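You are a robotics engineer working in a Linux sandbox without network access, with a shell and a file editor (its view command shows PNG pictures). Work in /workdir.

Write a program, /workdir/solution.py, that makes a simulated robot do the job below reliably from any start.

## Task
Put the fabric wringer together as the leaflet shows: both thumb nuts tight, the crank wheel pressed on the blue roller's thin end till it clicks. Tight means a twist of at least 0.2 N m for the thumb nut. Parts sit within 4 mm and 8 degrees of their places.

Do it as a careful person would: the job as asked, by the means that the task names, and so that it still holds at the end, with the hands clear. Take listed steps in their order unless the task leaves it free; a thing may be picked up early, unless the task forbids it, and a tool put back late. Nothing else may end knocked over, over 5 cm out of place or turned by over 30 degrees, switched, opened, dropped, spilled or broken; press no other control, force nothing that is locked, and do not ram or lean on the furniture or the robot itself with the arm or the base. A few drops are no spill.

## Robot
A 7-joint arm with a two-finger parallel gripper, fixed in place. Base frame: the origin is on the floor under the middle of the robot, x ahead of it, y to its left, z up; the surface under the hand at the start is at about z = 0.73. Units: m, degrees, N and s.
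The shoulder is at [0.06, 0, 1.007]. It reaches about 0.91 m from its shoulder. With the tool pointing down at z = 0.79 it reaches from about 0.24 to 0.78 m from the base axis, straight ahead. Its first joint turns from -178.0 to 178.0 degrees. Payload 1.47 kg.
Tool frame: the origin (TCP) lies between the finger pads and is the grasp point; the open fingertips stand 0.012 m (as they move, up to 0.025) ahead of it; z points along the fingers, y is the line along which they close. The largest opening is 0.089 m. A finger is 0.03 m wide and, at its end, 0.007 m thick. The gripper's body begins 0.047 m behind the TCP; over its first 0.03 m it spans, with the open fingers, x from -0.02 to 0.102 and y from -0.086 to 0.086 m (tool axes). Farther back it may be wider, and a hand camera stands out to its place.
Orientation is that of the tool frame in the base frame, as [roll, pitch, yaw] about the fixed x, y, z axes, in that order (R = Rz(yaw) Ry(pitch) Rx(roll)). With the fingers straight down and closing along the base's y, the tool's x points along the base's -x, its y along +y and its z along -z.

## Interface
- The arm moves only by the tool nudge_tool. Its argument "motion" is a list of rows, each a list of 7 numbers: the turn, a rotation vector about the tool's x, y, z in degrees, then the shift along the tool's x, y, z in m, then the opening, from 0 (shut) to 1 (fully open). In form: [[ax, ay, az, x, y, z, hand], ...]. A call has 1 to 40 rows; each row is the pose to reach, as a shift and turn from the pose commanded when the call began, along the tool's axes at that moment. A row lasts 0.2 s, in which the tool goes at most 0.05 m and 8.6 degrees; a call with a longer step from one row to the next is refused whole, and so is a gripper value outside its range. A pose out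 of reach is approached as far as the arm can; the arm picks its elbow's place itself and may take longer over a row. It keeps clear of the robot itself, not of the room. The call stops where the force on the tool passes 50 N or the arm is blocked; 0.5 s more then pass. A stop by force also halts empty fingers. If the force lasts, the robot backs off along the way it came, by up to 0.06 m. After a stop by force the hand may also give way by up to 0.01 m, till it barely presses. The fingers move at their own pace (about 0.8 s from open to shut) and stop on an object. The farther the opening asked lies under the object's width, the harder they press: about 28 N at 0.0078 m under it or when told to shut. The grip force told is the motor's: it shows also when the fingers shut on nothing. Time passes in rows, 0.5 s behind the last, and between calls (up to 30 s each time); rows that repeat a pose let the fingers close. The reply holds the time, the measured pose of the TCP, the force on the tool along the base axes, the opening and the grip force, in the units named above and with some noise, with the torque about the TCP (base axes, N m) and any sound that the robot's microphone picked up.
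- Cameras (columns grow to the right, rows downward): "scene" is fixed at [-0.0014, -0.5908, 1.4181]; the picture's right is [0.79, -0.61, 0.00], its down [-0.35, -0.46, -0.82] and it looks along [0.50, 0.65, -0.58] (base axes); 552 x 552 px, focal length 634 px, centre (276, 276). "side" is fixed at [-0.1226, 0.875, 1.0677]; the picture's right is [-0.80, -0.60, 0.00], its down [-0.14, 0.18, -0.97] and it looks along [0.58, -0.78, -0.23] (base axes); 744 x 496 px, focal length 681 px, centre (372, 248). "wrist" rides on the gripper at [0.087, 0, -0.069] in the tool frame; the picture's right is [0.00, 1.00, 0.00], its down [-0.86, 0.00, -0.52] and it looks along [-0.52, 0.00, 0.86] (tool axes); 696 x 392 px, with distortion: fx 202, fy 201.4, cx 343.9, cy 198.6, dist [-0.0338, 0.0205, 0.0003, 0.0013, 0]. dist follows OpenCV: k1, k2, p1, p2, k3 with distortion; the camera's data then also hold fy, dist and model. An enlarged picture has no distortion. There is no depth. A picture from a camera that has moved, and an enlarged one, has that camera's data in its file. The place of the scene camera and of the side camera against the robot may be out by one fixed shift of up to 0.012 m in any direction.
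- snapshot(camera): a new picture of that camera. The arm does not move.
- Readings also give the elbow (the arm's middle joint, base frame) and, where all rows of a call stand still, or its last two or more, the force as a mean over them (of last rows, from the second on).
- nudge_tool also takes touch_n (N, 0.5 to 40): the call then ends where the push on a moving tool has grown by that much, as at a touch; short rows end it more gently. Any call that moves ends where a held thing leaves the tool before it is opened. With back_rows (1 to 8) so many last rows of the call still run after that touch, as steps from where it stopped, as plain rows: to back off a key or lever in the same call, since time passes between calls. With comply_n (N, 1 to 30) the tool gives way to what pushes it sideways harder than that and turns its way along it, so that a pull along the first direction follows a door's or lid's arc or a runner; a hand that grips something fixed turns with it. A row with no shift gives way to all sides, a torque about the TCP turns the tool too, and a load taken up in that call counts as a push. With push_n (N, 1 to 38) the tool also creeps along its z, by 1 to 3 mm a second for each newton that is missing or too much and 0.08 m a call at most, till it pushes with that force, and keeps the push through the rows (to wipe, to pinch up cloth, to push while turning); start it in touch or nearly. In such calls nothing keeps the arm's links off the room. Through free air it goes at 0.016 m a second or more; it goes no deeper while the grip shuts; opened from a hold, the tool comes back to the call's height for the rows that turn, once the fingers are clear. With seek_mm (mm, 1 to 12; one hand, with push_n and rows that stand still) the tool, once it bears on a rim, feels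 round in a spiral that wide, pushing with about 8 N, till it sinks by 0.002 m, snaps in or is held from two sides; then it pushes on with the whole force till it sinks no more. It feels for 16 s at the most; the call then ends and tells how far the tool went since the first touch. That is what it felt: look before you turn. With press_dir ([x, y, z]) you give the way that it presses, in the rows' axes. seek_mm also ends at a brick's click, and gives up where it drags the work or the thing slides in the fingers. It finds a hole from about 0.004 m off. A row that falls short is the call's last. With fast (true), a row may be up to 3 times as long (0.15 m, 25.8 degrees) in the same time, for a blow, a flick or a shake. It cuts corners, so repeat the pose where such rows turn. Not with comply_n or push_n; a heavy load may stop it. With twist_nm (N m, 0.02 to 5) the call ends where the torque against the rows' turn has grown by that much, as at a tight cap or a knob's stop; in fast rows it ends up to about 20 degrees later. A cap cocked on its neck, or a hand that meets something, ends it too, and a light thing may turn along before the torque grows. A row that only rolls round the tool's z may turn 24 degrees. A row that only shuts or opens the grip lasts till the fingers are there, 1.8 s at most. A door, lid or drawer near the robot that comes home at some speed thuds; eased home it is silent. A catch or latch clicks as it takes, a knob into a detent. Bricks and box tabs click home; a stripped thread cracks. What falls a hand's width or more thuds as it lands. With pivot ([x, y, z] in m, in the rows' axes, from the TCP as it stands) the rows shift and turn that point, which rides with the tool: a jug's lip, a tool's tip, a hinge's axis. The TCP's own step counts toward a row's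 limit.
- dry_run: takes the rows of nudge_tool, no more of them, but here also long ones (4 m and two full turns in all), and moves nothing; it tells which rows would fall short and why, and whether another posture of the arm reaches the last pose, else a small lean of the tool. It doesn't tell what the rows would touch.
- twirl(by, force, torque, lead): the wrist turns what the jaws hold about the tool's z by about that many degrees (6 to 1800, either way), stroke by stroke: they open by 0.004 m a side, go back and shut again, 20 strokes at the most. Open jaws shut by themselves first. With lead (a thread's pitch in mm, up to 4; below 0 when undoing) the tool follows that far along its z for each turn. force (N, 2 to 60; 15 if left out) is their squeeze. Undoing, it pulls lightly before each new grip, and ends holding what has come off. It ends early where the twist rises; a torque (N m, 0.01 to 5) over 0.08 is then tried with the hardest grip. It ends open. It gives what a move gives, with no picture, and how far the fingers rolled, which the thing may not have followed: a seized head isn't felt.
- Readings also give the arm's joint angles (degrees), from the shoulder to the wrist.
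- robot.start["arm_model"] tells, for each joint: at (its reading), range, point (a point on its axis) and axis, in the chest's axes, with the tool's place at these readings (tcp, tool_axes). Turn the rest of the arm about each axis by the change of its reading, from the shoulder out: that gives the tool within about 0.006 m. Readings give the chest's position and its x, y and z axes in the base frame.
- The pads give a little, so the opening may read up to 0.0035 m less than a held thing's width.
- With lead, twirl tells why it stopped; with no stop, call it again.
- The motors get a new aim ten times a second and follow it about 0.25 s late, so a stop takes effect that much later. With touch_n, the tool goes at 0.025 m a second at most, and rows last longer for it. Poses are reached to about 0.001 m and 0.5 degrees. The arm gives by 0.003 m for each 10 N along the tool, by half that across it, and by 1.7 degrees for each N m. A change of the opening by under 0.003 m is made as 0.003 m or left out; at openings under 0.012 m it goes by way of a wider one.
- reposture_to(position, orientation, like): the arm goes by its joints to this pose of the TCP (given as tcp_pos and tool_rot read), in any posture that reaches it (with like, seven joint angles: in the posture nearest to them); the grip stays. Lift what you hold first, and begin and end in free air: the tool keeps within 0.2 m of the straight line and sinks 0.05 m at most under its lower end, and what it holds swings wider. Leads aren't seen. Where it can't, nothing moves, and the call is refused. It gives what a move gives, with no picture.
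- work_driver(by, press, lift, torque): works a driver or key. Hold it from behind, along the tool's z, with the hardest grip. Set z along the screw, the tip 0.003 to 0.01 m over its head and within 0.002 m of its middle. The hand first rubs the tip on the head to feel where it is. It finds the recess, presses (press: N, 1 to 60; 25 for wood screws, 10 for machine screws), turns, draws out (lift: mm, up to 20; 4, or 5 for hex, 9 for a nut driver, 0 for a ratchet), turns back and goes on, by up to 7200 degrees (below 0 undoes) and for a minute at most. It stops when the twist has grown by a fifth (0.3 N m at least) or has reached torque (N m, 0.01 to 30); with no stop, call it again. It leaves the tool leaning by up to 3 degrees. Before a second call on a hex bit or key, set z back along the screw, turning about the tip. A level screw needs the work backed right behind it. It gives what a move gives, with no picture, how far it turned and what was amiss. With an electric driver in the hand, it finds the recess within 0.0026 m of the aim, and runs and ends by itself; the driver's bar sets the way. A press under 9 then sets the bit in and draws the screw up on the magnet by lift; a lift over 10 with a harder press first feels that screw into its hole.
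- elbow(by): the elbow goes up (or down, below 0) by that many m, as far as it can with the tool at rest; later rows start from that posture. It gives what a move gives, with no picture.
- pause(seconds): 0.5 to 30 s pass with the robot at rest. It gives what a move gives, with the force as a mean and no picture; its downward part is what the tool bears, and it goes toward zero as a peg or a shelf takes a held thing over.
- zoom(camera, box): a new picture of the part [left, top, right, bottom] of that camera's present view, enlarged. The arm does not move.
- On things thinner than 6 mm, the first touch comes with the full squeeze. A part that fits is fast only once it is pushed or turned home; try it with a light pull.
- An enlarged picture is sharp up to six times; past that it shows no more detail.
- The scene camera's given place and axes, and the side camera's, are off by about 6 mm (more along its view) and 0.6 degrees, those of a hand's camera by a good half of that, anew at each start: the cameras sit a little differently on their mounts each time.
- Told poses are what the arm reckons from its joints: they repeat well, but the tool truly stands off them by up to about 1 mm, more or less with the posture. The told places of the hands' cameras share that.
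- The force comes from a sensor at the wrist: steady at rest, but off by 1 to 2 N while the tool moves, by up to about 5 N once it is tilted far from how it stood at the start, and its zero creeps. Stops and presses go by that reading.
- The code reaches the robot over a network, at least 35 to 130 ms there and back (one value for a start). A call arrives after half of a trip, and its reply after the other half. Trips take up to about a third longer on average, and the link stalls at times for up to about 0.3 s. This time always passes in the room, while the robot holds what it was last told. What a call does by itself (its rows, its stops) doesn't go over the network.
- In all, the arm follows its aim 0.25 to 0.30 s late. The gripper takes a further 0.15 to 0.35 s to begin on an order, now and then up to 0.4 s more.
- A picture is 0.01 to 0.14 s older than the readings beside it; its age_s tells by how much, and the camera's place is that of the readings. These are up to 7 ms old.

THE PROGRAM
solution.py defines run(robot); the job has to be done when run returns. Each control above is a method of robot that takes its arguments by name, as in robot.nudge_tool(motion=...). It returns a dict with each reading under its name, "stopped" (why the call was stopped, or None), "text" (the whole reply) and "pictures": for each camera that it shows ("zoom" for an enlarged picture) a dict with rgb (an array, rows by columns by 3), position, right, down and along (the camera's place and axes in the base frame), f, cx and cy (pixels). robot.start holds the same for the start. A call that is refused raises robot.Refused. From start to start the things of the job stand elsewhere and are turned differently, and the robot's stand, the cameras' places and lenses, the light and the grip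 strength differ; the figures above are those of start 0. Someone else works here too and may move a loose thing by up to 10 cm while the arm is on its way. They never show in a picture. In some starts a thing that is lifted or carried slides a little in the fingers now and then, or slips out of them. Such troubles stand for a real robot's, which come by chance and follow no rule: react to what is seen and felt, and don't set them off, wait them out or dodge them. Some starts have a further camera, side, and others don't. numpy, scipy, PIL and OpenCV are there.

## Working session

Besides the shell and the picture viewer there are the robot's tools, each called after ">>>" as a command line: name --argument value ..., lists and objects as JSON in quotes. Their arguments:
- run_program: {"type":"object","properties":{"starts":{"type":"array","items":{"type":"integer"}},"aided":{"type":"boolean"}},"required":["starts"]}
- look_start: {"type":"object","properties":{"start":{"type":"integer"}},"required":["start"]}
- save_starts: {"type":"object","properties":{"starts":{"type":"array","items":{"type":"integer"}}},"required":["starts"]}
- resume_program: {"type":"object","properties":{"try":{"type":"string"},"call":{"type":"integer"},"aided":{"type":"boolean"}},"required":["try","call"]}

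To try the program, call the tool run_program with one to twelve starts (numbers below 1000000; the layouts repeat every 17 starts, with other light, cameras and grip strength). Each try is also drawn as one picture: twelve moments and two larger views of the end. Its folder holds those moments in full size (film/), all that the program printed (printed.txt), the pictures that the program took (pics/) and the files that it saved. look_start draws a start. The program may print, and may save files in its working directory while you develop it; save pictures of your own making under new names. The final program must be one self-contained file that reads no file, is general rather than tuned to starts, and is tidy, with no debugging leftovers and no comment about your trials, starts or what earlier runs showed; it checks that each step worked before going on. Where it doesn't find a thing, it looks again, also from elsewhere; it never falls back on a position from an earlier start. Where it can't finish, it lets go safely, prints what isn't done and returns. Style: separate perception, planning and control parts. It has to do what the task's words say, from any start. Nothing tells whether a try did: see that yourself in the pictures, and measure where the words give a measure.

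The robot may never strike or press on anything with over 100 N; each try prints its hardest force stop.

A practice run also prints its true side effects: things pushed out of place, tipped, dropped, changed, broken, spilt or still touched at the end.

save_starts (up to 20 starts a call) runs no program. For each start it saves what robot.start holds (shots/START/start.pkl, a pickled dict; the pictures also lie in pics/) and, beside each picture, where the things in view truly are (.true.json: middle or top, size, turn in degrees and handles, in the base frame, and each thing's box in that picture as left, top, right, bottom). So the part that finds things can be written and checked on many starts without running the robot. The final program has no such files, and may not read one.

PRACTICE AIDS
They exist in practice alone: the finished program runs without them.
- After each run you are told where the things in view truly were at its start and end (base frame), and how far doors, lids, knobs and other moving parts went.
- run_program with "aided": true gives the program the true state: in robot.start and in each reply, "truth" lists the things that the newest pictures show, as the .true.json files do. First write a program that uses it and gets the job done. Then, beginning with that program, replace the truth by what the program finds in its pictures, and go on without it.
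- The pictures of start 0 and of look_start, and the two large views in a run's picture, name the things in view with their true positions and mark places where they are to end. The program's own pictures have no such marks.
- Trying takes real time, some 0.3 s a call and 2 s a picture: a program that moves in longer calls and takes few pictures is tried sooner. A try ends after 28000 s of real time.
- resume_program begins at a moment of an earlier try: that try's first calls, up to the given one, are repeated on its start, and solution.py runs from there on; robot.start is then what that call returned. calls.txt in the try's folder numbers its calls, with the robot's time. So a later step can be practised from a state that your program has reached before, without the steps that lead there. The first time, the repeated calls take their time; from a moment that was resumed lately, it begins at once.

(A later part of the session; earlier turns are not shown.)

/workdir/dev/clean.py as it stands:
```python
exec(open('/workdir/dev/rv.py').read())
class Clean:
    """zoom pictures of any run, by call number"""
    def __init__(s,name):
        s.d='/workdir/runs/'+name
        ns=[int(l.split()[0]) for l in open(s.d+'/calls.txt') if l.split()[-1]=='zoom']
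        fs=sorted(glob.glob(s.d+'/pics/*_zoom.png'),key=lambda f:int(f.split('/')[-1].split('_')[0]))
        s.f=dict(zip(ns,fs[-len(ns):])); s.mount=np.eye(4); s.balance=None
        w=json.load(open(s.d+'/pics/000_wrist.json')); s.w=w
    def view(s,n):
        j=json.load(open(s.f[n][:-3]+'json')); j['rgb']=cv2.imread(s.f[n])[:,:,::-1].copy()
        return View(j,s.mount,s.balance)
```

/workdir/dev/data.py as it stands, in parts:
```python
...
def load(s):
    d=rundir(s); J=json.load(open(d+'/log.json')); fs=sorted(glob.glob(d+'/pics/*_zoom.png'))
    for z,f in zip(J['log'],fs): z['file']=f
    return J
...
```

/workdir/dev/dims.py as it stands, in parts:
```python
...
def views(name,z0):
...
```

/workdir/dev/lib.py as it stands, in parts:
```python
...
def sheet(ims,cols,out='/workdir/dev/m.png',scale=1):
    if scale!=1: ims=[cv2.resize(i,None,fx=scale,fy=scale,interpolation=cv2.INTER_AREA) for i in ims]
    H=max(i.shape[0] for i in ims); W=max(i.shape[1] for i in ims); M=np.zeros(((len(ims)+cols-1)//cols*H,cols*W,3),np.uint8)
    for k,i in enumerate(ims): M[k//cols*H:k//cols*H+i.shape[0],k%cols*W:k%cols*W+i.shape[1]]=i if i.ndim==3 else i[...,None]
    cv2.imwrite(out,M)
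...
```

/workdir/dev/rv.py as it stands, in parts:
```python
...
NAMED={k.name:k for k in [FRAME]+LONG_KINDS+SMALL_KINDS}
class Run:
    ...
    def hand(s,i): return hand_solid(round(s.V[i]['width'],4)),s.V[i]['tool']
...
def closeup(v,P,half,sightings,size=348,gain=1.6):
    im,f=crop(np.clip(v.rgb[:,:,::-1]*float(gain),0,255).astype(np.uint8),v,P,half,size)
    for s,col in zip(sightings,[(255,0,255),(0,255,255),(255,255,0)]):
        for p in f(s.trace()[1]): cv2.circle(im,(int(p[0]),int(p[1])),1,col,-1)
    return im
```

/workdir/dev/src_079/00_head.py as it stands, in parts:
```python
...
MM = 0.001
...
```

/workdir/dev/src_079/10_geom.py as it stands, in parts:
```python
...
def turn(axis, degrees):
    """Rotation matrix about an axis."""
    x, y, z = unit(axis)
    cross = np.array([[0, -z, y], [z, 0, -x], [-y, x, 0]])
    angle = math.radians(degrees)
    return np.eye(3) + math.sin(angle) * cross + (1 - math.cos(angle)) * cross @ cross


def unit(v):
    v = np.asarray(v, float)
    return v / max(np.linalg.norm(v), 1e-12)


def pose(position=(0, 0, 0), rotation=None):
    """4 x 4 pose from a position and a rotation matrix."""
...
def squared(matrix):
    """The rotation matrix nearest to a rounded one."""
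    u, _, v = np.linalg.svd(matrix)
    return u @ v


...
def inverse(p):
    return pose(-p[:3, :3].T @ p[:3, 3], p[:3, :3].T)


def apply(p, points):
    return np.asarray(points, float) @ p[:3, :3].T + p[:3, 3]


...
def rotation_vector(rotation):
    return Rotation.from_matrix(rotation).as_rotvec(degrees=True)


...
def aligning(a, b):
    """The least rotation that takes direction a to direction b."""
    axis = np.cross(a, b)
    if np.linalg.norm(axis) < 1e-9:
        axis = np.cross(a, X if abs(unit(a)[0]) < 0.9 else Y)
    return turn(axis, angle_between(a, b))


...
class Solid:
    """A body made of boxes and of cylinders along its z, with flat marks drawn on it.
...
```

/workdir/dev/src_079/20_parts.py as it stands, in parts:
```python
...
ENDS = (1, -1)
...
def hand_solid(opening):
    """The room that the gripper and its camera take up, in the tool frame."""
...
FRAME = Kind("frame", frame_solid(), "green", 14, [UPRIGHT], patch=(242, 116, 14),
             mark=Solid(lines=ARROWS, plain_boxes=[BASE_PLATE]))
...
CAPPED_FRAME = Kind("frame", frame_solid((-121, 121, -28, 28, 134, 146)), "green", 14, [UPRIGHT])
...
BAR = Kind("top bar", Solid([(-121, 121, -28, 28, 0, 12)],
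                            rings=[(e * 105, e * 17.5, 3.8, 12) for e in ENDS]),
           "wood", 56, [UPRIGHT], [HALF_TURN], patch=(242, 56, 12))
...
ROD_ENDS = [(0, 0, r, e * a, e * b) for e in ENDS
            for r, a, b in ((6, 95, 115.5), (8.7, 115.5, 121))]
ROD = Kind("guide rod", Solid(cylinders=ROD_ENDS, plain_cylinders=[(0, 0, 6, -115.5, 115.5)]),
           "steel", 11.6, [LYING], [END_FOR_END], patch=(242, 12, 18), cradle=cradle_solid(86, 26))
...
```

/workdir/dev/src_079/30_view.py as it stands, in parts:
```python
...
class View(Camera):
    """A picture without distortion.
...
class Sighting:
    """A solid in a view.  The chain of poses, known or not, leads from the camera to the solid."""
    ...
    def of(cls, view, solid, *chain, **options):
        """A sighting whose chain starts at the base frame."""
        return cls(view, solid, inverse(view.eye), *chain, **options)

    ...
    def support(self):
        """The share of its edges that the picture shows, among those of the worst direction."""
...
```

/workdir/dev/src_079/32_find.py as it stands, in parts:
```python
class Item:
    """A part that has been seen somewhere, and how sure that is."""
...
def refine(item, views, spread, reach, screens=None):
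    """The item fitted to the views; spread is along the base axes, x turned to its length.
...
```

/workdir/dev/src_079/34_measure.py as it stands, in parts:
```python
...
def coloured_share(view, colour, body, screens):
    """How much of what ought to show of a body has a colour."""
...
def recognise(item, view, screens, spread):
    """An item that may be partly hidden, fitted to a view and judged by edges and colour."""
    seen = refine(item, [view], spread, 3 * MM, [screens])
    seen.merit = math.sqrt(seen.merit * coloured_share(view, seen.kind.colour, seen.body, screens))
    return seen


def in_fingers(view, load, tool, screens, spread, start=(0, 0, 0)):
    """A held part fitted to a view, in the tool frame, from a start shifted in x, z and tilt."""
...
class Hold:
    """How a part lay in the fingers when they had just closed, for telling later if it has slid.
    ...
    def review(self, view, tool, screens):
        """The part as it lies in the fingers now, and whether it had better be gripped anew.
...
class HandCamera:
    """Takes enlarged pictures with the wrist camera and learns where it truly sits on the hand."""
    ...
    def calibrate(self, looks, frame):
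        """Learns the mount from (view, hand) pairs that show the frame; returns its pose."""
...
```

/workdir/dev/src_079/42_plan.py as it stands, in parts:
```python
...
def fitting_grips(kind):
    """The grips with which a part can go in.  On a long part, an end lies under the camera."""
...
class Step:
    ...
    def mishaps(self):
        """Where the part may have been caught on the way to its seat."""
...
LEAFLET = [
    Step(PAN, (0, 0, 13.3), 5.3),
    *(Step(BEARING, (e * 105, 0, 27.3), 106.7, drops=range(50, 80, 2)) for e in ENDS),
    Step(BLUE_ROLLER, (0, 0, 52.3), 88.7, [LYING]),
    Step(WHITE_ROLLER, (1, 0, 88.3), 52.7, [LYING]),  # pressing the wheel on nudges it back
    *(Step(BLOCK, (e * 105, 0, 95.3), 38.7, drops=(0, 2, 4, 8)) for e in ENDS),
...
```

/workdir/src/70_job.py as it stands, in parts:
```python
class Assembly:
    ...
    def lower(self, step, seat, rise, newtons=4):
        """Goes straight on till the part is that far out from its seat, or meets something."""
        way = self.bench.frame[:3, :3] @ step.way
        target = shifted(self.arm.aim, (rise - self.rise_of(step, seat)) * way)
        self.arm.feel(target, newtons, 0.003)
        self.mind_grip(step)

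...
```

View /workdir/dev/m.png

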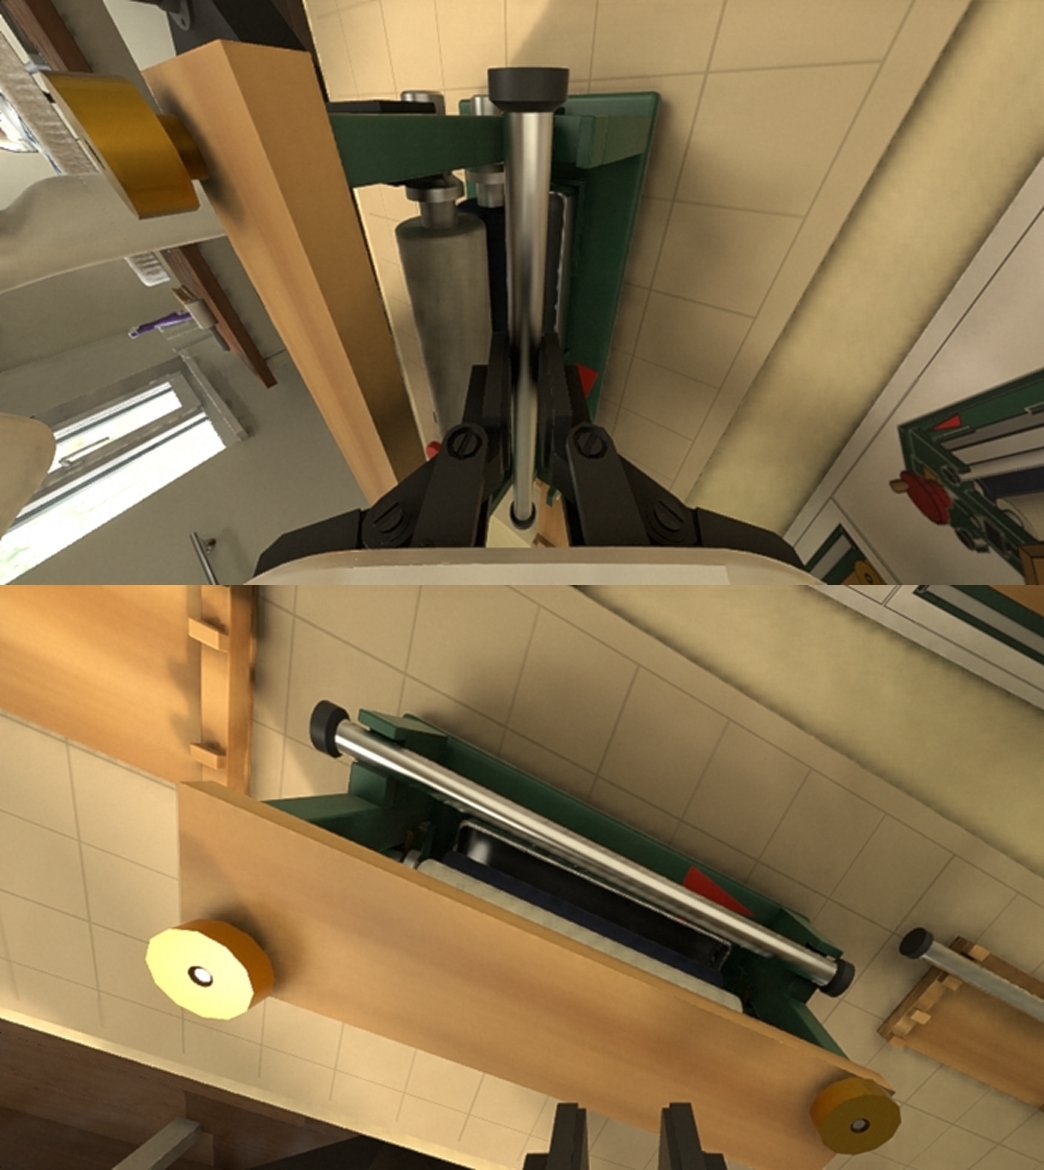

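```bash
cd /workdir; cat src/30_view.py | sed -n 95,253p; grep -n "def refine" -A16 src/32_find.py; sed -n 119,142p src/20_parts.py
```

```text
        plain = ramp(np.abs(warm), 0.25, 0.17)
        grey = plain * ramp(cold, 0.04, 0.11) * ramp(cold, 0.42, 0.34)
        return {
            "green": ramp(warm, -0.13, -0.25) * ramp(cold, 0.35, 0.25),
            "red": ramp(warm, 0.3, 0.5),
            "blue": ramp(cold, 0.25, 0.38) * ramp(light, -0.2, -0.4),
            "brass": np.maximum(ramp(cold, -0.28, -0.48) * ramp(warm, 0.6, 0.45), glint),
            "black": plain * ramp(light - np.maximum(around, -0.3), -0.45, -0.75)
                     * ramp(cold, -0.3, -0.1),
            "steel": grey * ramp(light, -1.3, -1.0),
            "white": grey * ramp(light, -0.35, -0.05),
            "wood": ramp(warm - cold, 0.05, 0.15) * ramp(cold, -0.5, -0.4) * ramp(warm, 0.4, 0.3)
                    * ramp(light, -0.6, -0.35),
            "table": ramp(np.hypot(warm, cold), 0.25, 0.15) * ramp(light, -0.8, -0.55),
        }

    def layers(self):
        return np.dstack([self.tones, 0.3 * self.colours["red"].astype(np.float32)])

    def find_edges(self, pixels, normals, reach, by_red):
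        """Offset along each normal of the likeliest edge within reach, and its contrast.

        by_red: the points at which only a change from red to not red counts.
        """
        offsets = np.arange(-reach - 1.5, reach + 1.6, 0.5)
        tangents = normals[:, ::-1] * (1, -1)
        line = pixels[:, None] + offsets[:, None] * normals[:, None] - 0.5
        profile = np.mean([cv2.remap(self.layers, (line + k * tangents[:, None]).astype(np.float32),
                                     None, cv2.INTER_LINEAR, borderMode=cv2.BORDER_REPLICATE)
                           for k in (-1.5, 0, 1.5)], axis=0)
        profile *= np.where(by_red[:, None, None], (0, 0, 0, 1), (1, 1, 1, 0))
        slope = np.linalg.norm(profile[:, 4:] - profile[:, :-4], axis=2)
        before, here, after = slope[:, :-2], slope[:, 1:-1], slope[:, 2:]
        offsets = offsets[3:-3]
        merit = np.where((here >= after) & (here > before),
                         np.sqrt(here) * np.exp(-(offsets / reach) ** 2), 0)
        best = np.arange(len(pixels)), merit.argmax(axis=1)
        bend = np.minimum(before[best] - 2 * here[best] + after[best], -1e-9)
        return (offsets[best[1]] + np.clip(0.25 * (before[best] - after[best]) / bend, -0.5, 0.5),
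                np.where(merit[best] > 0, here[best], 0))


class Unknown:
    """A pose to be measured: a guess, and how far off it may be (mm and degrees, own axes)."""

    def __init__(self, guess, spread):
        self.guess = guess
        self.spread = np.array(spread, float) * np.repeat([MM, math.radians(1)], 3)
        self.deviation = np.zeros(6)

    @property
    def pose(self):
        return self.guess @ twist(self.deviation * self.spread)


class Sighting:
    """A solid in a view.  The chain of poses, known or not, leads from the camera to the solid."""

    def __init__(self, view, solid, *chain, screens=()):
        self.view, self.solid, self.chain, self.screens = view, solid, chain, screens
        self.sample()

    @classmethod
    def of(cls, view, solid, *chain, **options):
        """A sighting whose chain starts at the base frame."""
        return cls(view, solid, inverse(view.eye), *chain, **options)

    def links(self):
        poses = [link.pose if isinstance(link, Unknown) else link for link in self.chain]
        return list(itertools.accumulate(poses, np.matmul))

    def sample(self):
        """Picks the edge points that are in the picture and not behind one of the screens."""
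        to_camera = self.links()[-1]
        self.scale = self.view.focal / max(apply(to_camera, self.solid.middle)[2], 0.05)
        step = max(3 / self.scale, self.solid.radius / 60)
        points, tangents, outline = self.solid.edges(inverse(to_camera)[:3, 3], step)
        in_camera = apply(to_camera, points)
        pixels = self.view.pixels(in_camera)
        rays = in_camera / np.linalg.norm(in_camera, axis=1, keepdims=True)
        keep = (self.view.shows(pixels) & (in_camera[:, 2] > 0.02)
                & (np.abs((tangents @ to_camera[:3, :3].T * rays).sum(axis=1)) < 0.97))
        for solid, where in self.screens:
            local = inverse(where) @ self.view.eye
            depth = solid.cast(local[:3, 3], rays[keep] @ local[:3, :3].T)[0]
            keep[keep] = depth > np.linalg.norm(in_camera[keep], axis=1) - 1.0 * MM
        self.share = keep.sum() / max(len(keep), 1)
        self.points, self.tangents, self.outline = points[keep], tangents[keep], outline[keep]
        self.by_red = self.outline & self.solid.ribbed

    def trace(self):
        """Camera-frame points, pixels and picture normals of the edge points."""
        to_camera = self.links()[-1]
        points = apply(to_camera, self.points)
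        pixels = self.view.pixels(points)
        along = self.view.pixels(apply(to_camera, self.points + 0.1 * MM * self.tangents)) - pixels
        along /= np.linalg.norm(along, axis=1, keepdims=True) + 1e-12
        return points, pixels, along[:, ::-1] * (-1, 1)

    def equations(self, unknowns, reach):
        """How the unknowns move each edge point, how far it has to go, and its weight."""
        points, pixels, normals = self.trace()
        reach = min(max(2.0, reach * self.scale), 45)
        offsets, contrast = self.view.find_edges(pixels, normals, reach, self.by_red)
        slant = (normals * points[:, :2]).sum(axis=1) / points[:, 2]
        pull = self.view.focal * np.c_[normals, -slant] / points[:, 2:]
        rows = np.zeros((len(points), len(unknowns), 6))
        for link, to_camera in zip(self.chain, self.links()):
            if isinstance(link, Unknown):
                local, lever = pull @ to_camera[:3, :3], apply(inverse(to_camera), points)
                rows[:, unknowns.index(link)] = np.c_[local, np.cross(lever, local)] * link.spread
        return (rows.reshape(len(points), -1) / reach, offsets / reach,
                np.clip(contrast / 0.15, 0, 1) ** 2)

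    def found(self, slack):
        """How clearly the picture shows an edge near each edge point, and the points' normals."""
        _, pixels, normals = self.trace()
        slack = max(1.2, slack * self.scale)
        offsets, contrast = self.view.find_edges(pixels, normals, 2 * slack, self.by_red)
        return np.clip(contrast / 0.1, 0, 1) * (np.abs(offsets) < slack), normals

    def support(self):
        """The share of its edges that the picture shows, among those of the worst direction."""
        if len(self.points) < 12:
            return 0.0
        found, normals = self.found((1.2 if self.solid.ribbed else 0.6) * MM)
        directions = np.linalg.eigh(normals.T @ normals)[1]
        weights = (normals @ directions).T ** 4 * (1 + self.outline)
        return float((weights @ found / (weights.sum(axis=1) + 1)).min())

    def presence(self):
        """The share of its outline that the picture shows plainly; a half if it is hidden."""
        if self.outline.sum() < 12:
            return 0.5
        return float((self.found(1.2 * MM)[0][self.outline] ** 2).mean())


def fit(sightings, reach):
    """Moves the unknown poses till the solids' edges lie on the pictures' edges."""
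    unknowns = list({id(link): link for s in sightings for link in s.chain
                     if isinstance(link, Unknown)}.values())
    finest = (2.0 if sightings[0].solid.ribbed else 0.6) * MM
    for stage, span in enumerate(np.geomspace(reach, min(reach, finest), 6)):
        if stage == 3:
            for sighting in sightings:
                sighting.sample()
        blocks = [s.equations(unknowns, span) for s in sightings if len(s.points) > 3]
        if not blocks:
            return
        rows, offsets, trust = (np.concatenate(part) for part in zip(*blocks))
        deviations = np.concatenate([u.deviation for u in unknowns])
        change = np.zeros(len(deviations))
        for _ in range(6):
            weights = 2 * trust / (1 + ((offsets - rows @ change) / 0.35) ** 2) ** 2
            change = np.linalg.solve(rows.T @ (rows * weights[:, None]) + np.eye(len(change)),
                                     rows.T @ (weights * offsets) - deviations)
        for unknown, step in zip(unknowns, change.reshape(-1, 6)):
            unknown.deviation = unknown.deviation + step
41:def refine(item, views, spread, reach, screens=None):
42-    """The item fitted to the views; spread is along the base axes, x turned to its length.
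43-
44-    The last view is trusted; the others may be a little off, across the line to the last one.
45-    """
46-    anchor = item.anchor()
47-    unknown, held = Unknown(anchor, spread), inverse(anchor) @ item.pose
48-    sightings = []
49-    for view, hiding in zip(views, screens or [()] * len(views)):
50-        line = spin(Z, heading((view.eye - views[-1].eye)[:3, 3]))
51-        slack = [] if view is views[-1] else [Unknown(line, (0, 0.8, 0.3, 0, 0, 0)), inverse(line)]
52-        sightings.append(Sighting.of(view, item.kind.solid, *slack, unknown, held, screens=hiding))
53-    fit(sightings, reach)
54-    support = np.average([s.support() for s in sightings], 0, [s.share + 1e-6 for s in sightings])
55-    item = Item(item.kind, unknown.pose @ held, support)
56-    item.share = max(s.share for s in sightings)
57-    return item
FRAME = Kind("frame", frame_solid(), "green", 14, [UPRIGHT], patch=(242, 116, 14),
             mark=Solid(lines=ARROWS, plain_boxes=[BASE_PLATE]))
BAR_SEAT = pose(134 * MM * Z)
CAPPED_FRAME = Kind("frame", frame_solid((-121, 121, -28, 28, 134, 146)), "green", 14, [UPRIGHT])
PAN_RIM = [pair for e in ENDS for pair in (((-75, e * 27.5, 16), (75, e * 27.5, 16)),
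                                           ((e * 79, -23, 16), (e * 79, 23, 16)))]
PAN_WALLS = [box for e in ENDS for box in ((-79.5, 79.5, e * 25.7, e * 27.7, 0, 16),
                                           (e * 77.5, e * 79.5, -27.7, 27.7, 0, 16))]
PAN = Kind("drip pan", Solid(lines=PAN_RIM, plain_boxes=[(-79.5, 79.5, -27.7, 27.7, 0, 16)]),
           "steel", 56, [UPRIGHT], [HALF_TURN], patch=(159, 55, 16),
           room=Solid(plain_boxes=[(-79.5, 79.5, -27.7, 27.7, 0, 3), *PAN_WALLS]))
BAR = Kind("top bar", Solid([(-121, 121, -28, 28, 0, 12)],
                            rings=[(e * 105, e * 17.5, 3.8, 12) for e in ENDS]),
           "wood", 56, [UPRIGHT], [HALF_TURN], patch=(242, 56, 12))
BAR_DIAGONALS = [Solid(plain_cylinders=[(e * 105, e * y, 3.3, 11.9, 12) for e in ENDS])
                 for y in (17.5, -17.5)]  # where its holes show: right side up, and overturned
BLUE_ROLLER = Kind("blue roller", roller_solid((0, 0, 5, 118.5, 137.5)), "blue", 35.6, [LYING],
                   patch=(150, 36, 25), mark=Solid(cylinders=[(0, 0, 5, 122, 137.5)]),
                   cradle=cradle_solid(112, 34))
WHITE_ROLLER = Kind("white roller", roller_solid(), "white", 35.6, [LYING], [END_FOR_END],
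                    patch=(150, 36, 25), cradle=cradle_solid(112, 34))
ROD_ENDS = [(0, 0, r, e * a, e * b) for e in ENDS
            for r, a, b in ((6, 95, 115.5), (8.7, 115.5, 121))]
ROD = Kind("guide rod", Solid(cylinders=ROD_ENDS, plain_cylinders=[(0, 0, 6, -115.5, 115.5)]),
```

```bash
cd /workdir; cat > dev/t_rod.py <<'E'
exec(open('/workdir/dev/clean.py').read())
c=Clean('079_start196')
F0=pose((.421,.355,.739),turn(Z,-44))
v=c.view(518)
fitted=[(s.kind,s.seats[0]) for s in LEAFLET[:12]]
seen=Item(CAPPED_FRAME,F0)
for reach in (6*MM,3*MM,2*MM):
    parts=[(k.room,seen.pose@at) for k,at in fitted if k is not BAR]
    seen=refine(seen,[v],(5,5,3,.5,.5,1),reach,[parts])
F=seen.pose; print('frame',seen.merit,(inverse(F0)@F)[:3,3]*1e3,rotation_vector((inverse(F0)@F)[:3,:3]))
step=LEAFLET[12]; seat=step.seats[0]; print(seat[:3,3])
scr=[(FRAME.solid,F)]+[(k.room,F@at) for k,at in fitted]
def ends(p): return np.round(apply(inverse(F)@p,[(0,0,.105),(0,0,-.105)])*1e3,1).tolist()
r=recognise(Item(ROD,F@seat),v,scr,step.play); print('seated',r.merit,ends(r.pose)); S=[Sighting.of(v,ROD.solid,r.pose,screens=scr)]
for m in step.mishaps():
    r=recognise(Item(ROD,F@m),v,scr,(2,2,1.5,3,3,3)); print('mishap',ends(F@m),round(r.merit,2),ends(r.pose))
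res=[]
for dx in (-6,-3,0,3):
  for ya,za,yb,zb in itertools.product((0,-7,6),(0,10),(0,-7,6),(0,10)):
    a=np.array([105+dx,45.5+ya,70.5+za])*MM; b=np.array([-105+dx,45.5+yb,70.5+zb])*MM
    p=pose((a+b)/2,aligning(Z,unit(a-b)))
    r=refine(Item(ROD,F@p),[v],(1,1,.5,.3,.3,.3),2*MM,[scr]); res.append((r.merit,ends(r.pose),r.pose))
res.sort(key=lambda r:-r[0])
for r in res[:8]: print(round(r[0],2),r[1])
S.append(Sighting.of(v,ROD.solid,res[0][2],screens=scr)); S.append(Sighting.of(v,CAPPED_FRAME.solid,F,screens=scr[1:]))
sheet([closeup(v,apply(F,(x,.045,.07)),.035,q,520,1.2) for q in (S,[]) for x in (-.11,.11)],2)
E
OMP_NUM_THREADS=1 python3 dev/t_rod.py
```

```text
frame 0.7203547536009792 [ 0.24 -0.91  0.69] [-0.66  0.26 -0.3 ]
[0.   0.05 0.07]
seated 0.74561136207275 [[105.9, 44.1, 71.1], [-104.1, 44.8, 70.6]]
mishap [[105.0, 45.5, 78.5], [-105.0, 45.5, 78.5]] 0.66 [[104.1, 44.7, 76.9], [-105.9, 45.5, 78.1]]
mishap [[105.0, 45.5, 82.5], [-105.0, 45.5, 82.5]] 0.64 [[105.4, 45.3, 81.0], [-104.6, 45.7, 80.6]]
mishap [[105.0, 45.5, 86.5], [-105.0, 45.5, 86.5]] 0.46 [[104.3, 46.0, 85.2], [-105.6, 46.7, 89.0]]
mishap [[111.9, 45.5, 70.8], [-97.9, 45.5, 78.2]] 0.56 [[111.9, 43.9, 71.5], [-98.0, 44.3, 76.6]]
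mishap [[97.9, 45.5, 78.2], [-111.9, 45.5, 70.8]] 0.66 [[99.1, 45.1, 78.9], [-110.7, 44.3, 68.7]]
0.79 [[99.9, 45.3, 80.6], [-109.8, 44.6, 70.4]]
0.58 [[99.9, 45.3, 80.7], [-110.1, 45.7, 80.4]]
0.58 [[99.7, 45.2, 80.9], [-109.9, 37.9, 70.6]]
0.54 [[105.0, 38.5, 70.6], [-104.6, 45.5, 80.5]]
0.53 [[105.4, 45.3, 80.7], [-104.6, 45.7, 80.5]]
0.52 [[99.7, 45.5, 80.8], [-110.0, 51.9, 70.5]]
0.5 [[99.8, 45.3, 80.8], [-110.1, 39.2, 80.3]]
0.49 [[105.5, 50.6, 70.5], [-104.4, 44.9, 70.3]]
```

View /workdir/dev/m.png

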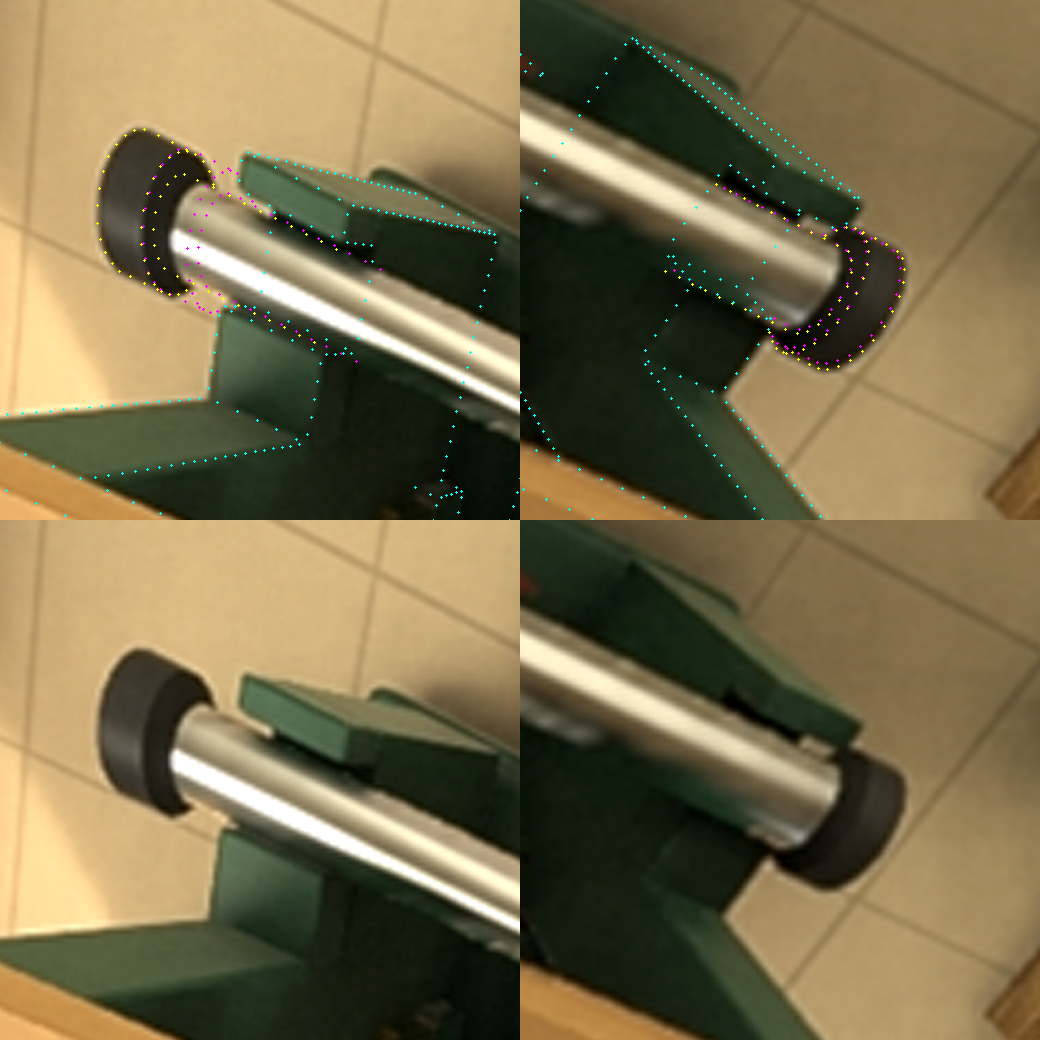

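```bash
cd /workdir; sed -n '/^class HandCamera/,$p' src/34_measure.py; sed -n '/^class View/,/def colours/p' src/30_view.py | head -60; sed -n '/^class Item/,/^def refine/p' src/32_find.py; ls runs/079_start196/pics | head -5; cat runs/079_start196/pics/000_wrist.json
```

```text
class HandCamera:
    """Takes enlarged pictures with the wrist camera and learns where it truly sits on the hand."""

    def __init__(self, robot, tool):
        self.robot = robot
        self.lens = View(robot.start["pictures"]["wrist"])
        self.told = inverse(tool) @ self.lens.told
        self.mount, self.balance = np.eye(4), None

    def at(self, tool):
        """The whole camera as it stands at a pose of the tool."""
        return Camera(tool @ self.told @ inverse(self.mount), self.lens.focal, self.lens.centre,
                      self.lens.size)

    def look(self, tool, points):
        """An enlarged picture that holds the points, as far as the camera sees them."""
        size = self.lens.size
        pixels = np.clip(self.at(tool).project(points), 0, size)
        low, high = pixels.min(axis=0), pixels.max(axis=0)
        half = size / 2 * np.clip(((high - low + 6) / size).max(), 1 / 6, 0.999)
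        middle = np.clip((low + high) / 2, half + 0.1, size - half - 0.1)
        box = np.concatenate([middle - half, middle + half])
        picture = self.robot.zoom(camera="wrist", box=box.tolist())["pictures"]["zoom"]
        view = View(picture, self.mount, self.balance)
        self.balance = view.balance
        return view

    def calibrate(self, looks, frame):
        """Learns the mount from (view, hand) pairs that show the frame; returns its pose."""
        mount = Unknown(np.eye(4), (4, 4, 4, 0.5, 0.5, 0.5))
        place = Unknown(frame, (6, 6, 4, 0, 0, 2))
        sightings = []
        for view, hand in looks:
            slack = Unknown(frame, (0.3, 0.3, 0.3, 0.03, 0.03, 0.03))
            sightings.append(Sighting(view, FRAME.solid, mount, inverse(view.told), slack,
                                      inverse(frame), place, screens=[hand]))
        for reach in (12, 9, 15, 9):
            for span in (reach, reach, 3):
                fit(sightings, span * MM)
            if min(sighting.support() for sighting in sightings) > 0.6:
                self.mount = mount.pose
                return place.pose
        return None

    def lower(self, distance):
        """Corrects the mount by a distance along the fingers."""
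        eye = shifted(self.told @ inverse(self.mount), distance * Z)
        self.mount = inverse(eye) @ self.told
class View(Camera):
    """A picture without distortion.

    mount corrects the place that is told for its camera.  balance is the table's colour in an
    earlier picture, which stands in when this one shows too little of the table.
    """

    def __init__(self, picture, mount=np.eye(4), balance=None):
        self.rgb = np.asarray(picture["rgb"])
        axes = squared(np.array([picture["right"], picture["down"], picture["along"]]).T)
        self.told = pose(picture["position"], axes)
        super().__init__(self.told @ inverse(mount), picture["f"], (picture["cx"], picture["cy"]),
                         self.rgb.shape[1::-1])
        self.tones = cv2.GaussianBlur(np.log(self.rgb.astype(np.float32) + 25), (0, 0), 0.9)
        self.smooth = cv2.GaussianBlur(self.rgb, (0, 0), 0.8)
        red, green, blue = np.log(self.smooth.astype(np.float32) + 8).transpose(2, 0, 1)
        self.hues = warm, cold, _ = np.array([red - green, blue - green, green])
        beige = (np.abs(warm - 0.15) < 0.2) & (np.abs(cold + 0.4) < 0.28) & (green > 4.2)
        if balance is None or beige.mean() > 0.35:
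            balance = np.median(self.hues[:, beige | (not beige.any())], axis=1)
        self.balance = balance

    def colours(self):
class Item:
    """A part that has been seen somewhere, and how sure that is."""

    def __init__(self, kind, where, merit=1.0):
        self.kind, self.pose, self.merit = kind, where, merit
        self.share, self.seen_closely, self.stale = 1.0, False, False

    @property
    def body(self):
        return self.kind.solid, self.pose

    @property
    def middle(self):
        return apply(self.pose, self.kind.solid.middle)

    def anchor(self):
        """A level pose at its middle, with x along its length."""
        return pose(self.middle, turn(Z, heading(self.pose[:3, 2 if self.kind.round else 0])))

    def surroundings(self, margin):
        """The corners of a box around it."""
        solid = self.kind.solid
        return apply(self.pose, solid.corners + margin * np.sign(solid.corners - solid.middle))

    def nearest_likeness(self, other):
        """Of the poses that look just like its own, the one turned least from another pose."""
        same = max((self.pose @ like for like in self.kind.likenesses),
                   key=lambda p: np.trace(p[:3, :3].T @ other[:3, :3]))
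        if self.kind.round:
            return pose(same[:3, 3], aligning(other[:3, 2], same[:3, 2]) @ other[:3, :3])
        return same

    def clashes(self, other):
        """Whether the two can't both be there."""
        return min(a.kind.solid.distance(apply(inverse(a.pose), [b.middle]))[0]
                   for a, b in ((self, other), (other, self))) < 7 * MM


def refine(item, views, spread, reach, screens=None):
000_scene.json
000_scene.png
000_side.json
000_side.png
000_wrist.json
{"position": [0.3524, 0.3041, 1.0699], "right": [0.0008, 1.0, 0.0001], "down": [0.8569, -0.0008, 0.5155], "along": [0.5155, -0.0004, -0.8569], "f": 202.0, "cx": 343.9, "cy": 198.6, "fy": 201.4, "dist": [-0.0338, 0.0205, 0.0003, 0.0013, 0], "model": "radial", "age_s": 0.017}
```

>>> save_starts --starts '[196]'

```text
shots/196: start.pkl, pics/000_scene.true.json, pics/000_wrist.true.json, pics/000_side.true.json
```

```bash
cd /workdir; cat > dev/t_rod2.py <<'E'
exec(open('/workdir/dev/clean.py').read())
c=Clean('079_start196')
S=pickle.load(open('/workdir/shots/196/start.pkl','rb'))
T0=pose(S['tcp_pos'],Rotation.from_euler('xyz',S['tool_rot'],degrees=True).as_matrix())
told=inverse(T0)@View(S['pictures']['wrist']).told
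F0=pose((.421,.355,.739),turn(Z,-44))
# mount from the calibration pictures
ns=sorted(c.f)[:8]; print(ns)
cam=HandCamera.__new__(HandCamera); cam.told=told; cam.mount=np.eye(4)
tool=lambda n:c.view(n).told@inverse(told)
for k in range(4):
    looks=[(c.view(n),(hand_solid(.0888),tool(n))) for n in ns[k:k+3]]
    f=cam.calibrate(looks,F0)
    print(k,f is not None and (inverse(F0)@f)[:3,3]*1e3,cam.mount[:3,3]*1e3)
    if f is not None: keep=(cam.mount,f)
cam.mount,f=keep; cam.lower((f[2,3]-.739)); c.mount=cam.mount
fitted=[(s.kind,s.seats[0]) for s in LEAFLET[:12]]
for first,later in ((500,(505,507)),(530,(535,537))):
  best=None
  for g in fitting_grips(ROD):
    h=Hold(Item(ROD,inverse(g.pose)),c.view(first),tool(first),[(hand_solid(.0116),tool(first))])
    print(' grip',inverse(g.pose)[:3,3]*1e3,'->',h.load.middle*1e3,round(h.load.merit,2),h.looks[1].middle*1e3,round(h.looks[1].merit,2))
    if best is None or h.load.merit>best.load.merit: best=h
  for n in later:
    v=c.view(n); T=tool(n); scr=[(hand_solid(.0116),T),(FRAME.solid,F0)]+[(k.room,F0@at) for k,at in fitted]
    st=[in_fingers(v,l,T,scr,Hold.STEADY).merit for l in best.looks]
    r=best.review(v,T,scr)[0]
    fr=sorted((in_fingers(v,best.load,T,scr,Hold.FREE,s) for s in itertools.product((0,4,-4),(0,4,-4),(0,-6,6))),key=lambda i:-i.merit)
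    print(n,'steady',np.round(st,2),'review',r.middle*1e3,'free',[(round(i.merit,2),(i.middle*1e3).round(1).tolist(),round(float(i.pose[2,2]*57),1)) for i in fr[:3]])
    print('   in frame',apply(inverse(F0)@T,r.middle)*1e3, (inverse(F0)@T)[:3,0])
    seen=Item(CAPPED_FRAME,F0)
    for reach in (4*MM,2*MM): seen=refine(seen,[v],(4,4,1,0,0,.05),reach,[[scr[0],(ROD.room,T@r.pose)]+[(k.room,seen.pose@at) for k,at in fitted if k is not BAR]])
    print('   frame',round(seen.merit,2),round(seen.share,2),(inverse(F0)@seen.pose)[:3,3]*1e3)
E
OMP_NUM_THREADS=1 python3 dev/t_rod2.py
```

```text
[2, 5, 8, 11, 14, 22, 25, 28]
0 [-0.76 -0.67  0.5 ] [ 2.36 -1.45 -0.83]
1 [-0.78 -0.63  1.02] [ 2.33 -1.58 -0.43]
2 [-0.75 -0.77  0.33] [ 1.98 -1.08 -1.05]
3 [-0.78 -0.88 -0.14] [ 2.04 -0.72 -1.64]
 grip [-27.     0.    17.91] -> [-26.98   0.36  18.02] 0.6 [-26.76   0.44  19.43] 0.7
 grip [-27.     0.    20.91] -> [-26.65   0.61  21.03] 0.76 [-26.62   0.65  21.29] 0.75
 grip [-27.     0.    17.91] -> [-26.98   0.34  18.02] 0.61 [-26.76   0.43  19.43] 0.66
 grip [-27.     0.    20.91] -> [-26.65   0.61  21.04] 0.76 [-26.62   0.65  21.29] 0.78
505 steady [0.31 0.26] review [-25.83   0.61  21.03] free [(0.83, [-25.8, 0.7, 21.1], 4.3), (0.75, [-26.1, 0.6, 19.2], 2.9), (0.67, [-25.6, 0.7, 22.9], 5.0)]
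   in frame [ -2.6   47.8  180.47] [-1.  0. -0.]
   frame 0.63 0.45 [-0.05 -0.47 -1.67]
507 steady [0.39 0.38] review [-25.8    0.61  21.03] free [(0.83, [-25.8, 0.7, 21.1], 4.4), (0.62, [-26.3, 0.8, 16.9], 1.9), (0.59, [-26.6, 0.6, 14.1], 0.4)]
   in frame [ 0.51 45.66 92.36] [-1.  0. -0.]
   frame 0.83 0.33 [ 0.1   0.57 -0.27]
 grip [-27.     0.    17.91] -> [-27.07   0.68  17.95] 0.66 [-26.87   0.62  20.31] 0.73
 grip [-27.     0.    20.91] -> [-26.79   0.63  20.95] 0.73 [-26.84   0.63  20.57] 0.73
 grip [-27.     0.    17.91] -> [-27.07   0.7   17.95] 0.69 [-27.02   0.88  17.45] 0.53
 grip [-27.     0.    20.91] -> [-26.79   0.62  20.95] 0.73 [-26.84   0.63  20.57] 0.73
535 steady [0.81 0.81] review [-26.79   0.7   20.95] free [(0.86, [-26.6, 0.7, 22.4], 0.6), (0.85, [-26.7, 0.6, 21.7], 0.2), (0.81, [-26.8, 0.7, 20.9], -0.2)]
   in frame [ -1.54 -45.13 181.77] [-1.    0.01 -0.  ]
   frame 0.7 0.52 [ 0.03 -0.59  0.79]
537 steady [0.5  0.53] review [-26.54   0.62  20.95] free [(0.83, [-26.7, 0.7, 22.2], -2.5), (0.78, [-26.5, 0.8, 23.0], -4.4), (0.69, [-25.9, 0.6, 27.4], -6.4)]
   in frame [  0.19 -46.55  94.4 ] [-1.    0.01 -0.  ]
   frame 0.82 0.38 [ 0.32 -1.11  0.17]
```

```bash
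cd /workdir; cat > dev/t_rod3.py <<'E'
exec(open('/workdir/dev/clean.py').read())
import os
ENDSOL=[Solid(cylinders=[c for c in ROD_ENDS if c[3]*e>0],plain_cylinders=[(0,0,6,-115.5,115.5)]) for e in ENDS]
def rec(item,v,scr,spread):
    seen=refine(item,[v],spread,3*MM,[scr]); col=coloured_share(v,'steel',seen.body,scr)
    ss=[Sighting.of(v,s,seen.pose,screens=scr) for s in ENDSOL]
    per=[s.support() if len(s.points)>=12 else None for s in ss]
    m=min([p for p in per if p is not None],default=seen.merit)
    return math.sqrt(seen.merit*col),math.sqrt(m*col),[len(s.points) for s in ss],col
def new_mishaps(step):
    seat=step.seats[0]; out=step.mishaps()[:-2]
    return out+[pose(seat[:3,3]+(e*s*MM,0,5.1*MM),turn(Y,2.8*e)@seat[:3,:3]) for e in ENDS for s in (5,8,11)]
def judge(tag,v,F,scr,step):
    s=rec(Item(ROD,F@step.seats[0]),v,scr,step.play)
    old=max(rec(Item(ROD,F@m),v,scr,(2,2,1.5,3,3,3))[0] for m in step.mishaps())
    new=max(rec(Item(ROD,F@m),v,scr,(2,2,1.5,3,3,3))[1] for m in new_mishaps(step))
    print(f'{tag} old {s[0]:.2f}/{old:.2f}  new {s[1]:.2f}/{new:.2f} pts {s[2]} col {s[3]:.2f}',flush=True)
if __name__=='__main__':
  c=Clean('079_start196'); v=c.view(518); F0=pose((.421,.355,.739),turn(Z,-44))
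  fitted=[(s.kind,s.seats[0]) for s in LEAFLET[:12]]; seen=Item(CAPPED_FRAME,F0)
  for reach in (6*MM,3*MM,2*MM): seen=refine(seen,[v],(5,5,3,.5,.5,1),reach,[[(k.room,seen.pose@at) for k,at in fitted if k is not BAR]])
  F=seen.pose; judge('BAD 196',v,F,[(FRAME.solid,F)]+[(k.room,F@at) for k,at in fitted],LEAFLET[12])
  for d in sorted(glob.glob('/workdir/runs/0[4-7]*/views.pkl')):
    name=d.split('/')[-2]
    try: R=Run(name)
    except Exception as e: continue
    for i,z in enumerate(R.V):
        if z['by']=='sight_fitted' or (z['by']=='g' and False):
            n=len(z['fitted'])
            if n in(12,13) and z['load'] is None:
                F=R.V[i+1]['frame'] if i+1<len(R.V) else z['frame']
                scr=[R.hand(i),(FRAME.solid,F)]+[(NAMED[k].room,F@p) for k,p in z['fitted']]
                tr=[t['centre'][2] for t in z['truth'] or [] if t['name']=='guide rod' and t['centre'][2]>.78]
                judge(f'{name} {i} {n} {tr}',R.view(i),F,scr,LEAFLET[n])
E
OMP_NUM_THREADS=1 timeout 550 python3 dev/t_rod3.py
```

```text
BAD 196 old 0.75/0.66  new 0.64/0.73 pts [60, 65] col 0.81Traceback (most recent call last):
  File "/workdir/dev/t_rod3.py", line 34, in <module>
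    judge(f'{name} {i} {n} {tr}',R.view(i),F,scr,LEAFLET[n])
                                 ~~~~~~^^^
  File "<string>", line 7, in view
IndexError: list index out of range
```

```bash
cd /workdir; sed -i 's/    except Exception as e: continue/    except Exception as e: continue\n    if len(R.files)<len(R.V): continue/' dev/t_rod3.py; OMP_NUM_THREADS=1 timeout 550 python3 dev/t_rod3.py; for d in runs/*; do n=$(ls $d/pics 2>/dev/null | wc -l); [ $n -gt 100 ] && echo -n "$(basename $d) "; done
```

```text
BAD 196 old 0.75/0.66  new 0.64/0.73 pts [60, 65] col 0.81
061_start148 170 12 [0.809] old 0.61/0.46  new 0.51/0.43 pts [60, 66] col 0.60
046_start102 046_start104 046_start105 046_start108 046_start109 046_start112 046_start114 046_start116 046_start117 046_start118 056_start120 056_start123 056_start124 056_start127 056_start128 056_start130 056_start131 056_start132 056_start134 056_start138 059_start139 059_start142 059_start145 060_start145 061_start146 061_start147 061_start148 061_start149 064_start91 065_start150 065_start151 065_start152 065_start153 065_start154 065_start155 065_start156 065_start157 065_start158 065_start159 066_start160 066_start161 066_start162 066_start163 066_start164 066_start165 066_start166 071_start177 071_start178 071_start179 071_start180 071_start181 071_start182 071_start183 071_start184 071_start185 071_start186 073_start155 073_start178 074_start167 074_start168 074_start169 074_start170 074_start171 074_start172 074_start173 074_start174 074_start175 074_start176 076_start172 077_start187 078_start170 078_start172 079_start188 079_start189 079_start190 079_start191 079_start192 079_start193 079_start194 079_start195 079_start196 079_start197 
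```

```bash
cd /workdir; cat dev/data.py | head -30; ls shots | tr '\n' ' '; python3 - <<'E'
import pickle,collections
for r in ('056_start120','061_start148','059_start139'):
    V=pickle.load(open(f'/workdir/runs/{r}/views.pkl','rb'))
    print(r,len(V),[(z['by'],len(z['fitted'])) for z in V if len(z['fitted'])in(12,13)])
E
ls runs/056_start120/pics | wc -l
```

```text
import json,glob,cv2,numpy as np
def rundir(s): return sorted(glob.glob(f'/workdir/runs/01[234]_start{s}'))[-1]
def load(s):
    d=rundir(s); J=json.load(open(d+'/log.json')); fs=sorted(glob.glob(d+'/pics/*_zoom.png'))
    for z,f in zip(J['log'],fs): z['file']=f
    return J
def pic(z): return {**{k:z[k] for k in ('position','right','down','along','f','cx','cy')},'rgb':cv2.imread(z['file'])[:,:,::-1].copy()}
0 1 10 11 114 117 12 120 13 14 15 16 196 2 3 4 5 6 7 8 9 340Traceback (most recent call last):
  File "<stdin>", line 3, in <module>
FileNotFoundError: [Errno 2] No such file or directory: '/workdir/runs/056_start120/views.pkl'
```

```bash
cd /workdir; cat > dev/t_rod4.py <<'E'
exec(open('/workdir/dev/clean.py').read())
S=pickle.load(open('/workdir/shots/196/start.pkl','rb'))
T0=pose(S['tcp_pos'],Rotation.from_euler('xyz',S['tool_rot'],degrees=True).as_matrix())
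told=inverse(T0)@View(S['pictures']['wrist']).told
out=[]
for d in sorted(glob.glob('/workdir/runs/0[67]*_start*')):
    name=d.split('/')[-1]
    if name[:3] not in('065','066','071','074','077','079'): continue
    tw=[int(l.split()[0]) for l in open(d+'/calls.txt') if l.split()[-1]=='twirl']
    if len(tw)<6: continue
    n=int(name.split('start')[1]); J=json.load(open(f'/workdir/shots/{n%17}/pics/000_scene.true.json')); J=J if isinstance(J,list) else J['things']
    t=[q for q in J if q['name']=='wringer frame'][0]; F0=pose((*t['centre'][:2],.739),turn(Z,t['yaw']))
    c=Clean(name); got=[]
    for k in [k for k in c.f if k>tw[-1]][1:]:
        j=json.load(open(c.f[k][:-3]+'json')); eye=np.array(j['position'])
        axes=squared(np.array([j['right'],j['down'],j['along']]).T); T=pose(eye,axes)@inverse(told)
        if T[2,2]>-.995 or not .95<eye[2]<1.08: continue
        for si in (12,13):
            seat=F0@LEAFLET[si].seats[0]; r=inverse(T)[:3,:3]@(seat[:3,3]-eye)
            if abs(r[1])<.006 and np.linalg.norm(r)<.27 and min(abs(math.degrees(math.atan2(-r[0],r[2]))-a) for a in(26,10,-3))<2.5:
                v=c.view(k); fitted=[(s.kind,s.seats[0]) for s in LEAFLET[:si]]; seen=Item(CAPPED_FRAME,F0); hand=(hand_solid(.018),T)
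                for reach in (6*MM,3*MM,2*MM): seen=refine(seen,[v],(5,5,3,.5,.5,1),reach,[[hand,(ROD.room,seen.pose@LEAFLET[si].seats[0])]+[(q.room,seen.pose@at) for q,at in fitted if q is not BAR]])
                if seen.merit>.5: out.append((name,k,si,seen.pose,T)); got.append((k,si,round(seen.merit,2)))
    print(name,got,flush=True)
pickle.dump(out,open('/workdir/dev/rodviews.pkl','wb')); print(len(out))
E
OMP_NUM_THREADS=1 timeout 550 python3 dev/t_rod4.py 2>&1 | tail -50 | cut -c1-150
```

```text
065_start150 [(529, 12, np.float64(0.78)), (557, 13, np.float64(0.9))]
065_start151 [(449, 12, np.float64(0.76)), (478, 13, np.float64(0.8)), (481, 13, np.float64(0.61))]
065_start152 [(558, 12, np.float64(0.74))]
065_start153 [(511, 12, np.float64(0.7)), (540, 13, np.float64(0.56))]
065_start154 [(561, 13, np.float64(0.54))]
065_start155 [(464, 12, np.float64(0.65)), (467, 12, np.float64(0.69)), (499, 13, np.float64(0.75))]
065_start156 []
065_start157 [(433, 12, np.float64(0.67))]
065_start158 []
065_start159 [(424, 12, np.float64(0.83))]
066_start160 [(517, 12, np.float64(0.51))]
066_start161 [(436, 12, np.float64(0.68))]
066_start163 [(522, 12, np.float64(0.55)), (558, 13, np.float64(0.63))]
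066_start164 [(491, 13, np.float64(0.6))]
066_start165 [(428, 12, np.float64(0.77)), (456, 13, np.float64(0.68)), (459, 13, np.float64(0.85))]
066_start166 [(454, 12, np.float64(0.83)), (482, 13, np.float64(0.81))]
071_start177 [(574, 12, np.float64(0.79)), (603, 13, np.float64(0.55))]
071_start178 [(434, 12, np.float64(0.83)), (462, 13, np.float64(0.85))]
071_start179 []
071_start180 []
071_start181 [(625, 12, np.float64(0.88)), (656, 13, np.float64(0.93))]
071_start182 [(423, 12, np.float64(0.74)), (451, 13, np.float64(0.55))]
071_start183 [(496, 12, np.float64(0.69))]
071_start184 [(518, 12, np.float64(0.79))]
071_start185 [(489, 12, np.float64(0.86))]
071_start186 [(475, 12, np.float64(0.89)), (504, 13, np.float64(0.85))]
074_start167 [(563, 12, np.float64(0.59)), (591, 13, np.float64(0.71))]
074_start168 [(487, 12, np.float64(0.83)), (516, 13, np.float64(0.84))]
074_start169 [(505, 12, np.float64(0.64))]
074_start170 []
074_start171 []
074_start173 [(491, 12, np.float64(0.86))]
074_start174 [(475, 12, np.float64(0.75)), (503, 13, np.float64(0.72)), (506, 13, np.float64(0.82))]
074_start175 [(483, 12, np.float64(0.64))]
074_start176 [(520, 13, np.float64(0.84))]
077_start187 [(477, 12, np.float64(0.58))]
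079_start188 [(546, 12, np.float64(0.8)), (574, 13, np.float64(0.81))]
079_start189 [(503, 12, np.float64(0.75)), (506, 12, np.float64(0.65)), (535, 13, np.float64(0.76)), (538, 13, np.float64(0.59))]
079_start190 [(547, 12, np.float64(0.64))]
079_start191 [(455, 12, np.float64(0.61)), (486, 13, np.float64(0.62))]
079_start192 [(495, 12, np.float64(0.73))]
079_start193 [(463, 12, np.float64(0.74)), (491, 13, np.float64(0.57))]
079_start194 [(571, 12, np.float64(0.73)), (600, 13, np.float64(0.91))]
079_start195 [(480, 12, np.float64(0.64))]
079_start196 [(518, 12, np.float64(0.8)), (547, 13, np.float64(0.74))]
079_start197 [(488, 12, np.float64(0.84)), (517, 13, np.float64(0.72))]
68
```

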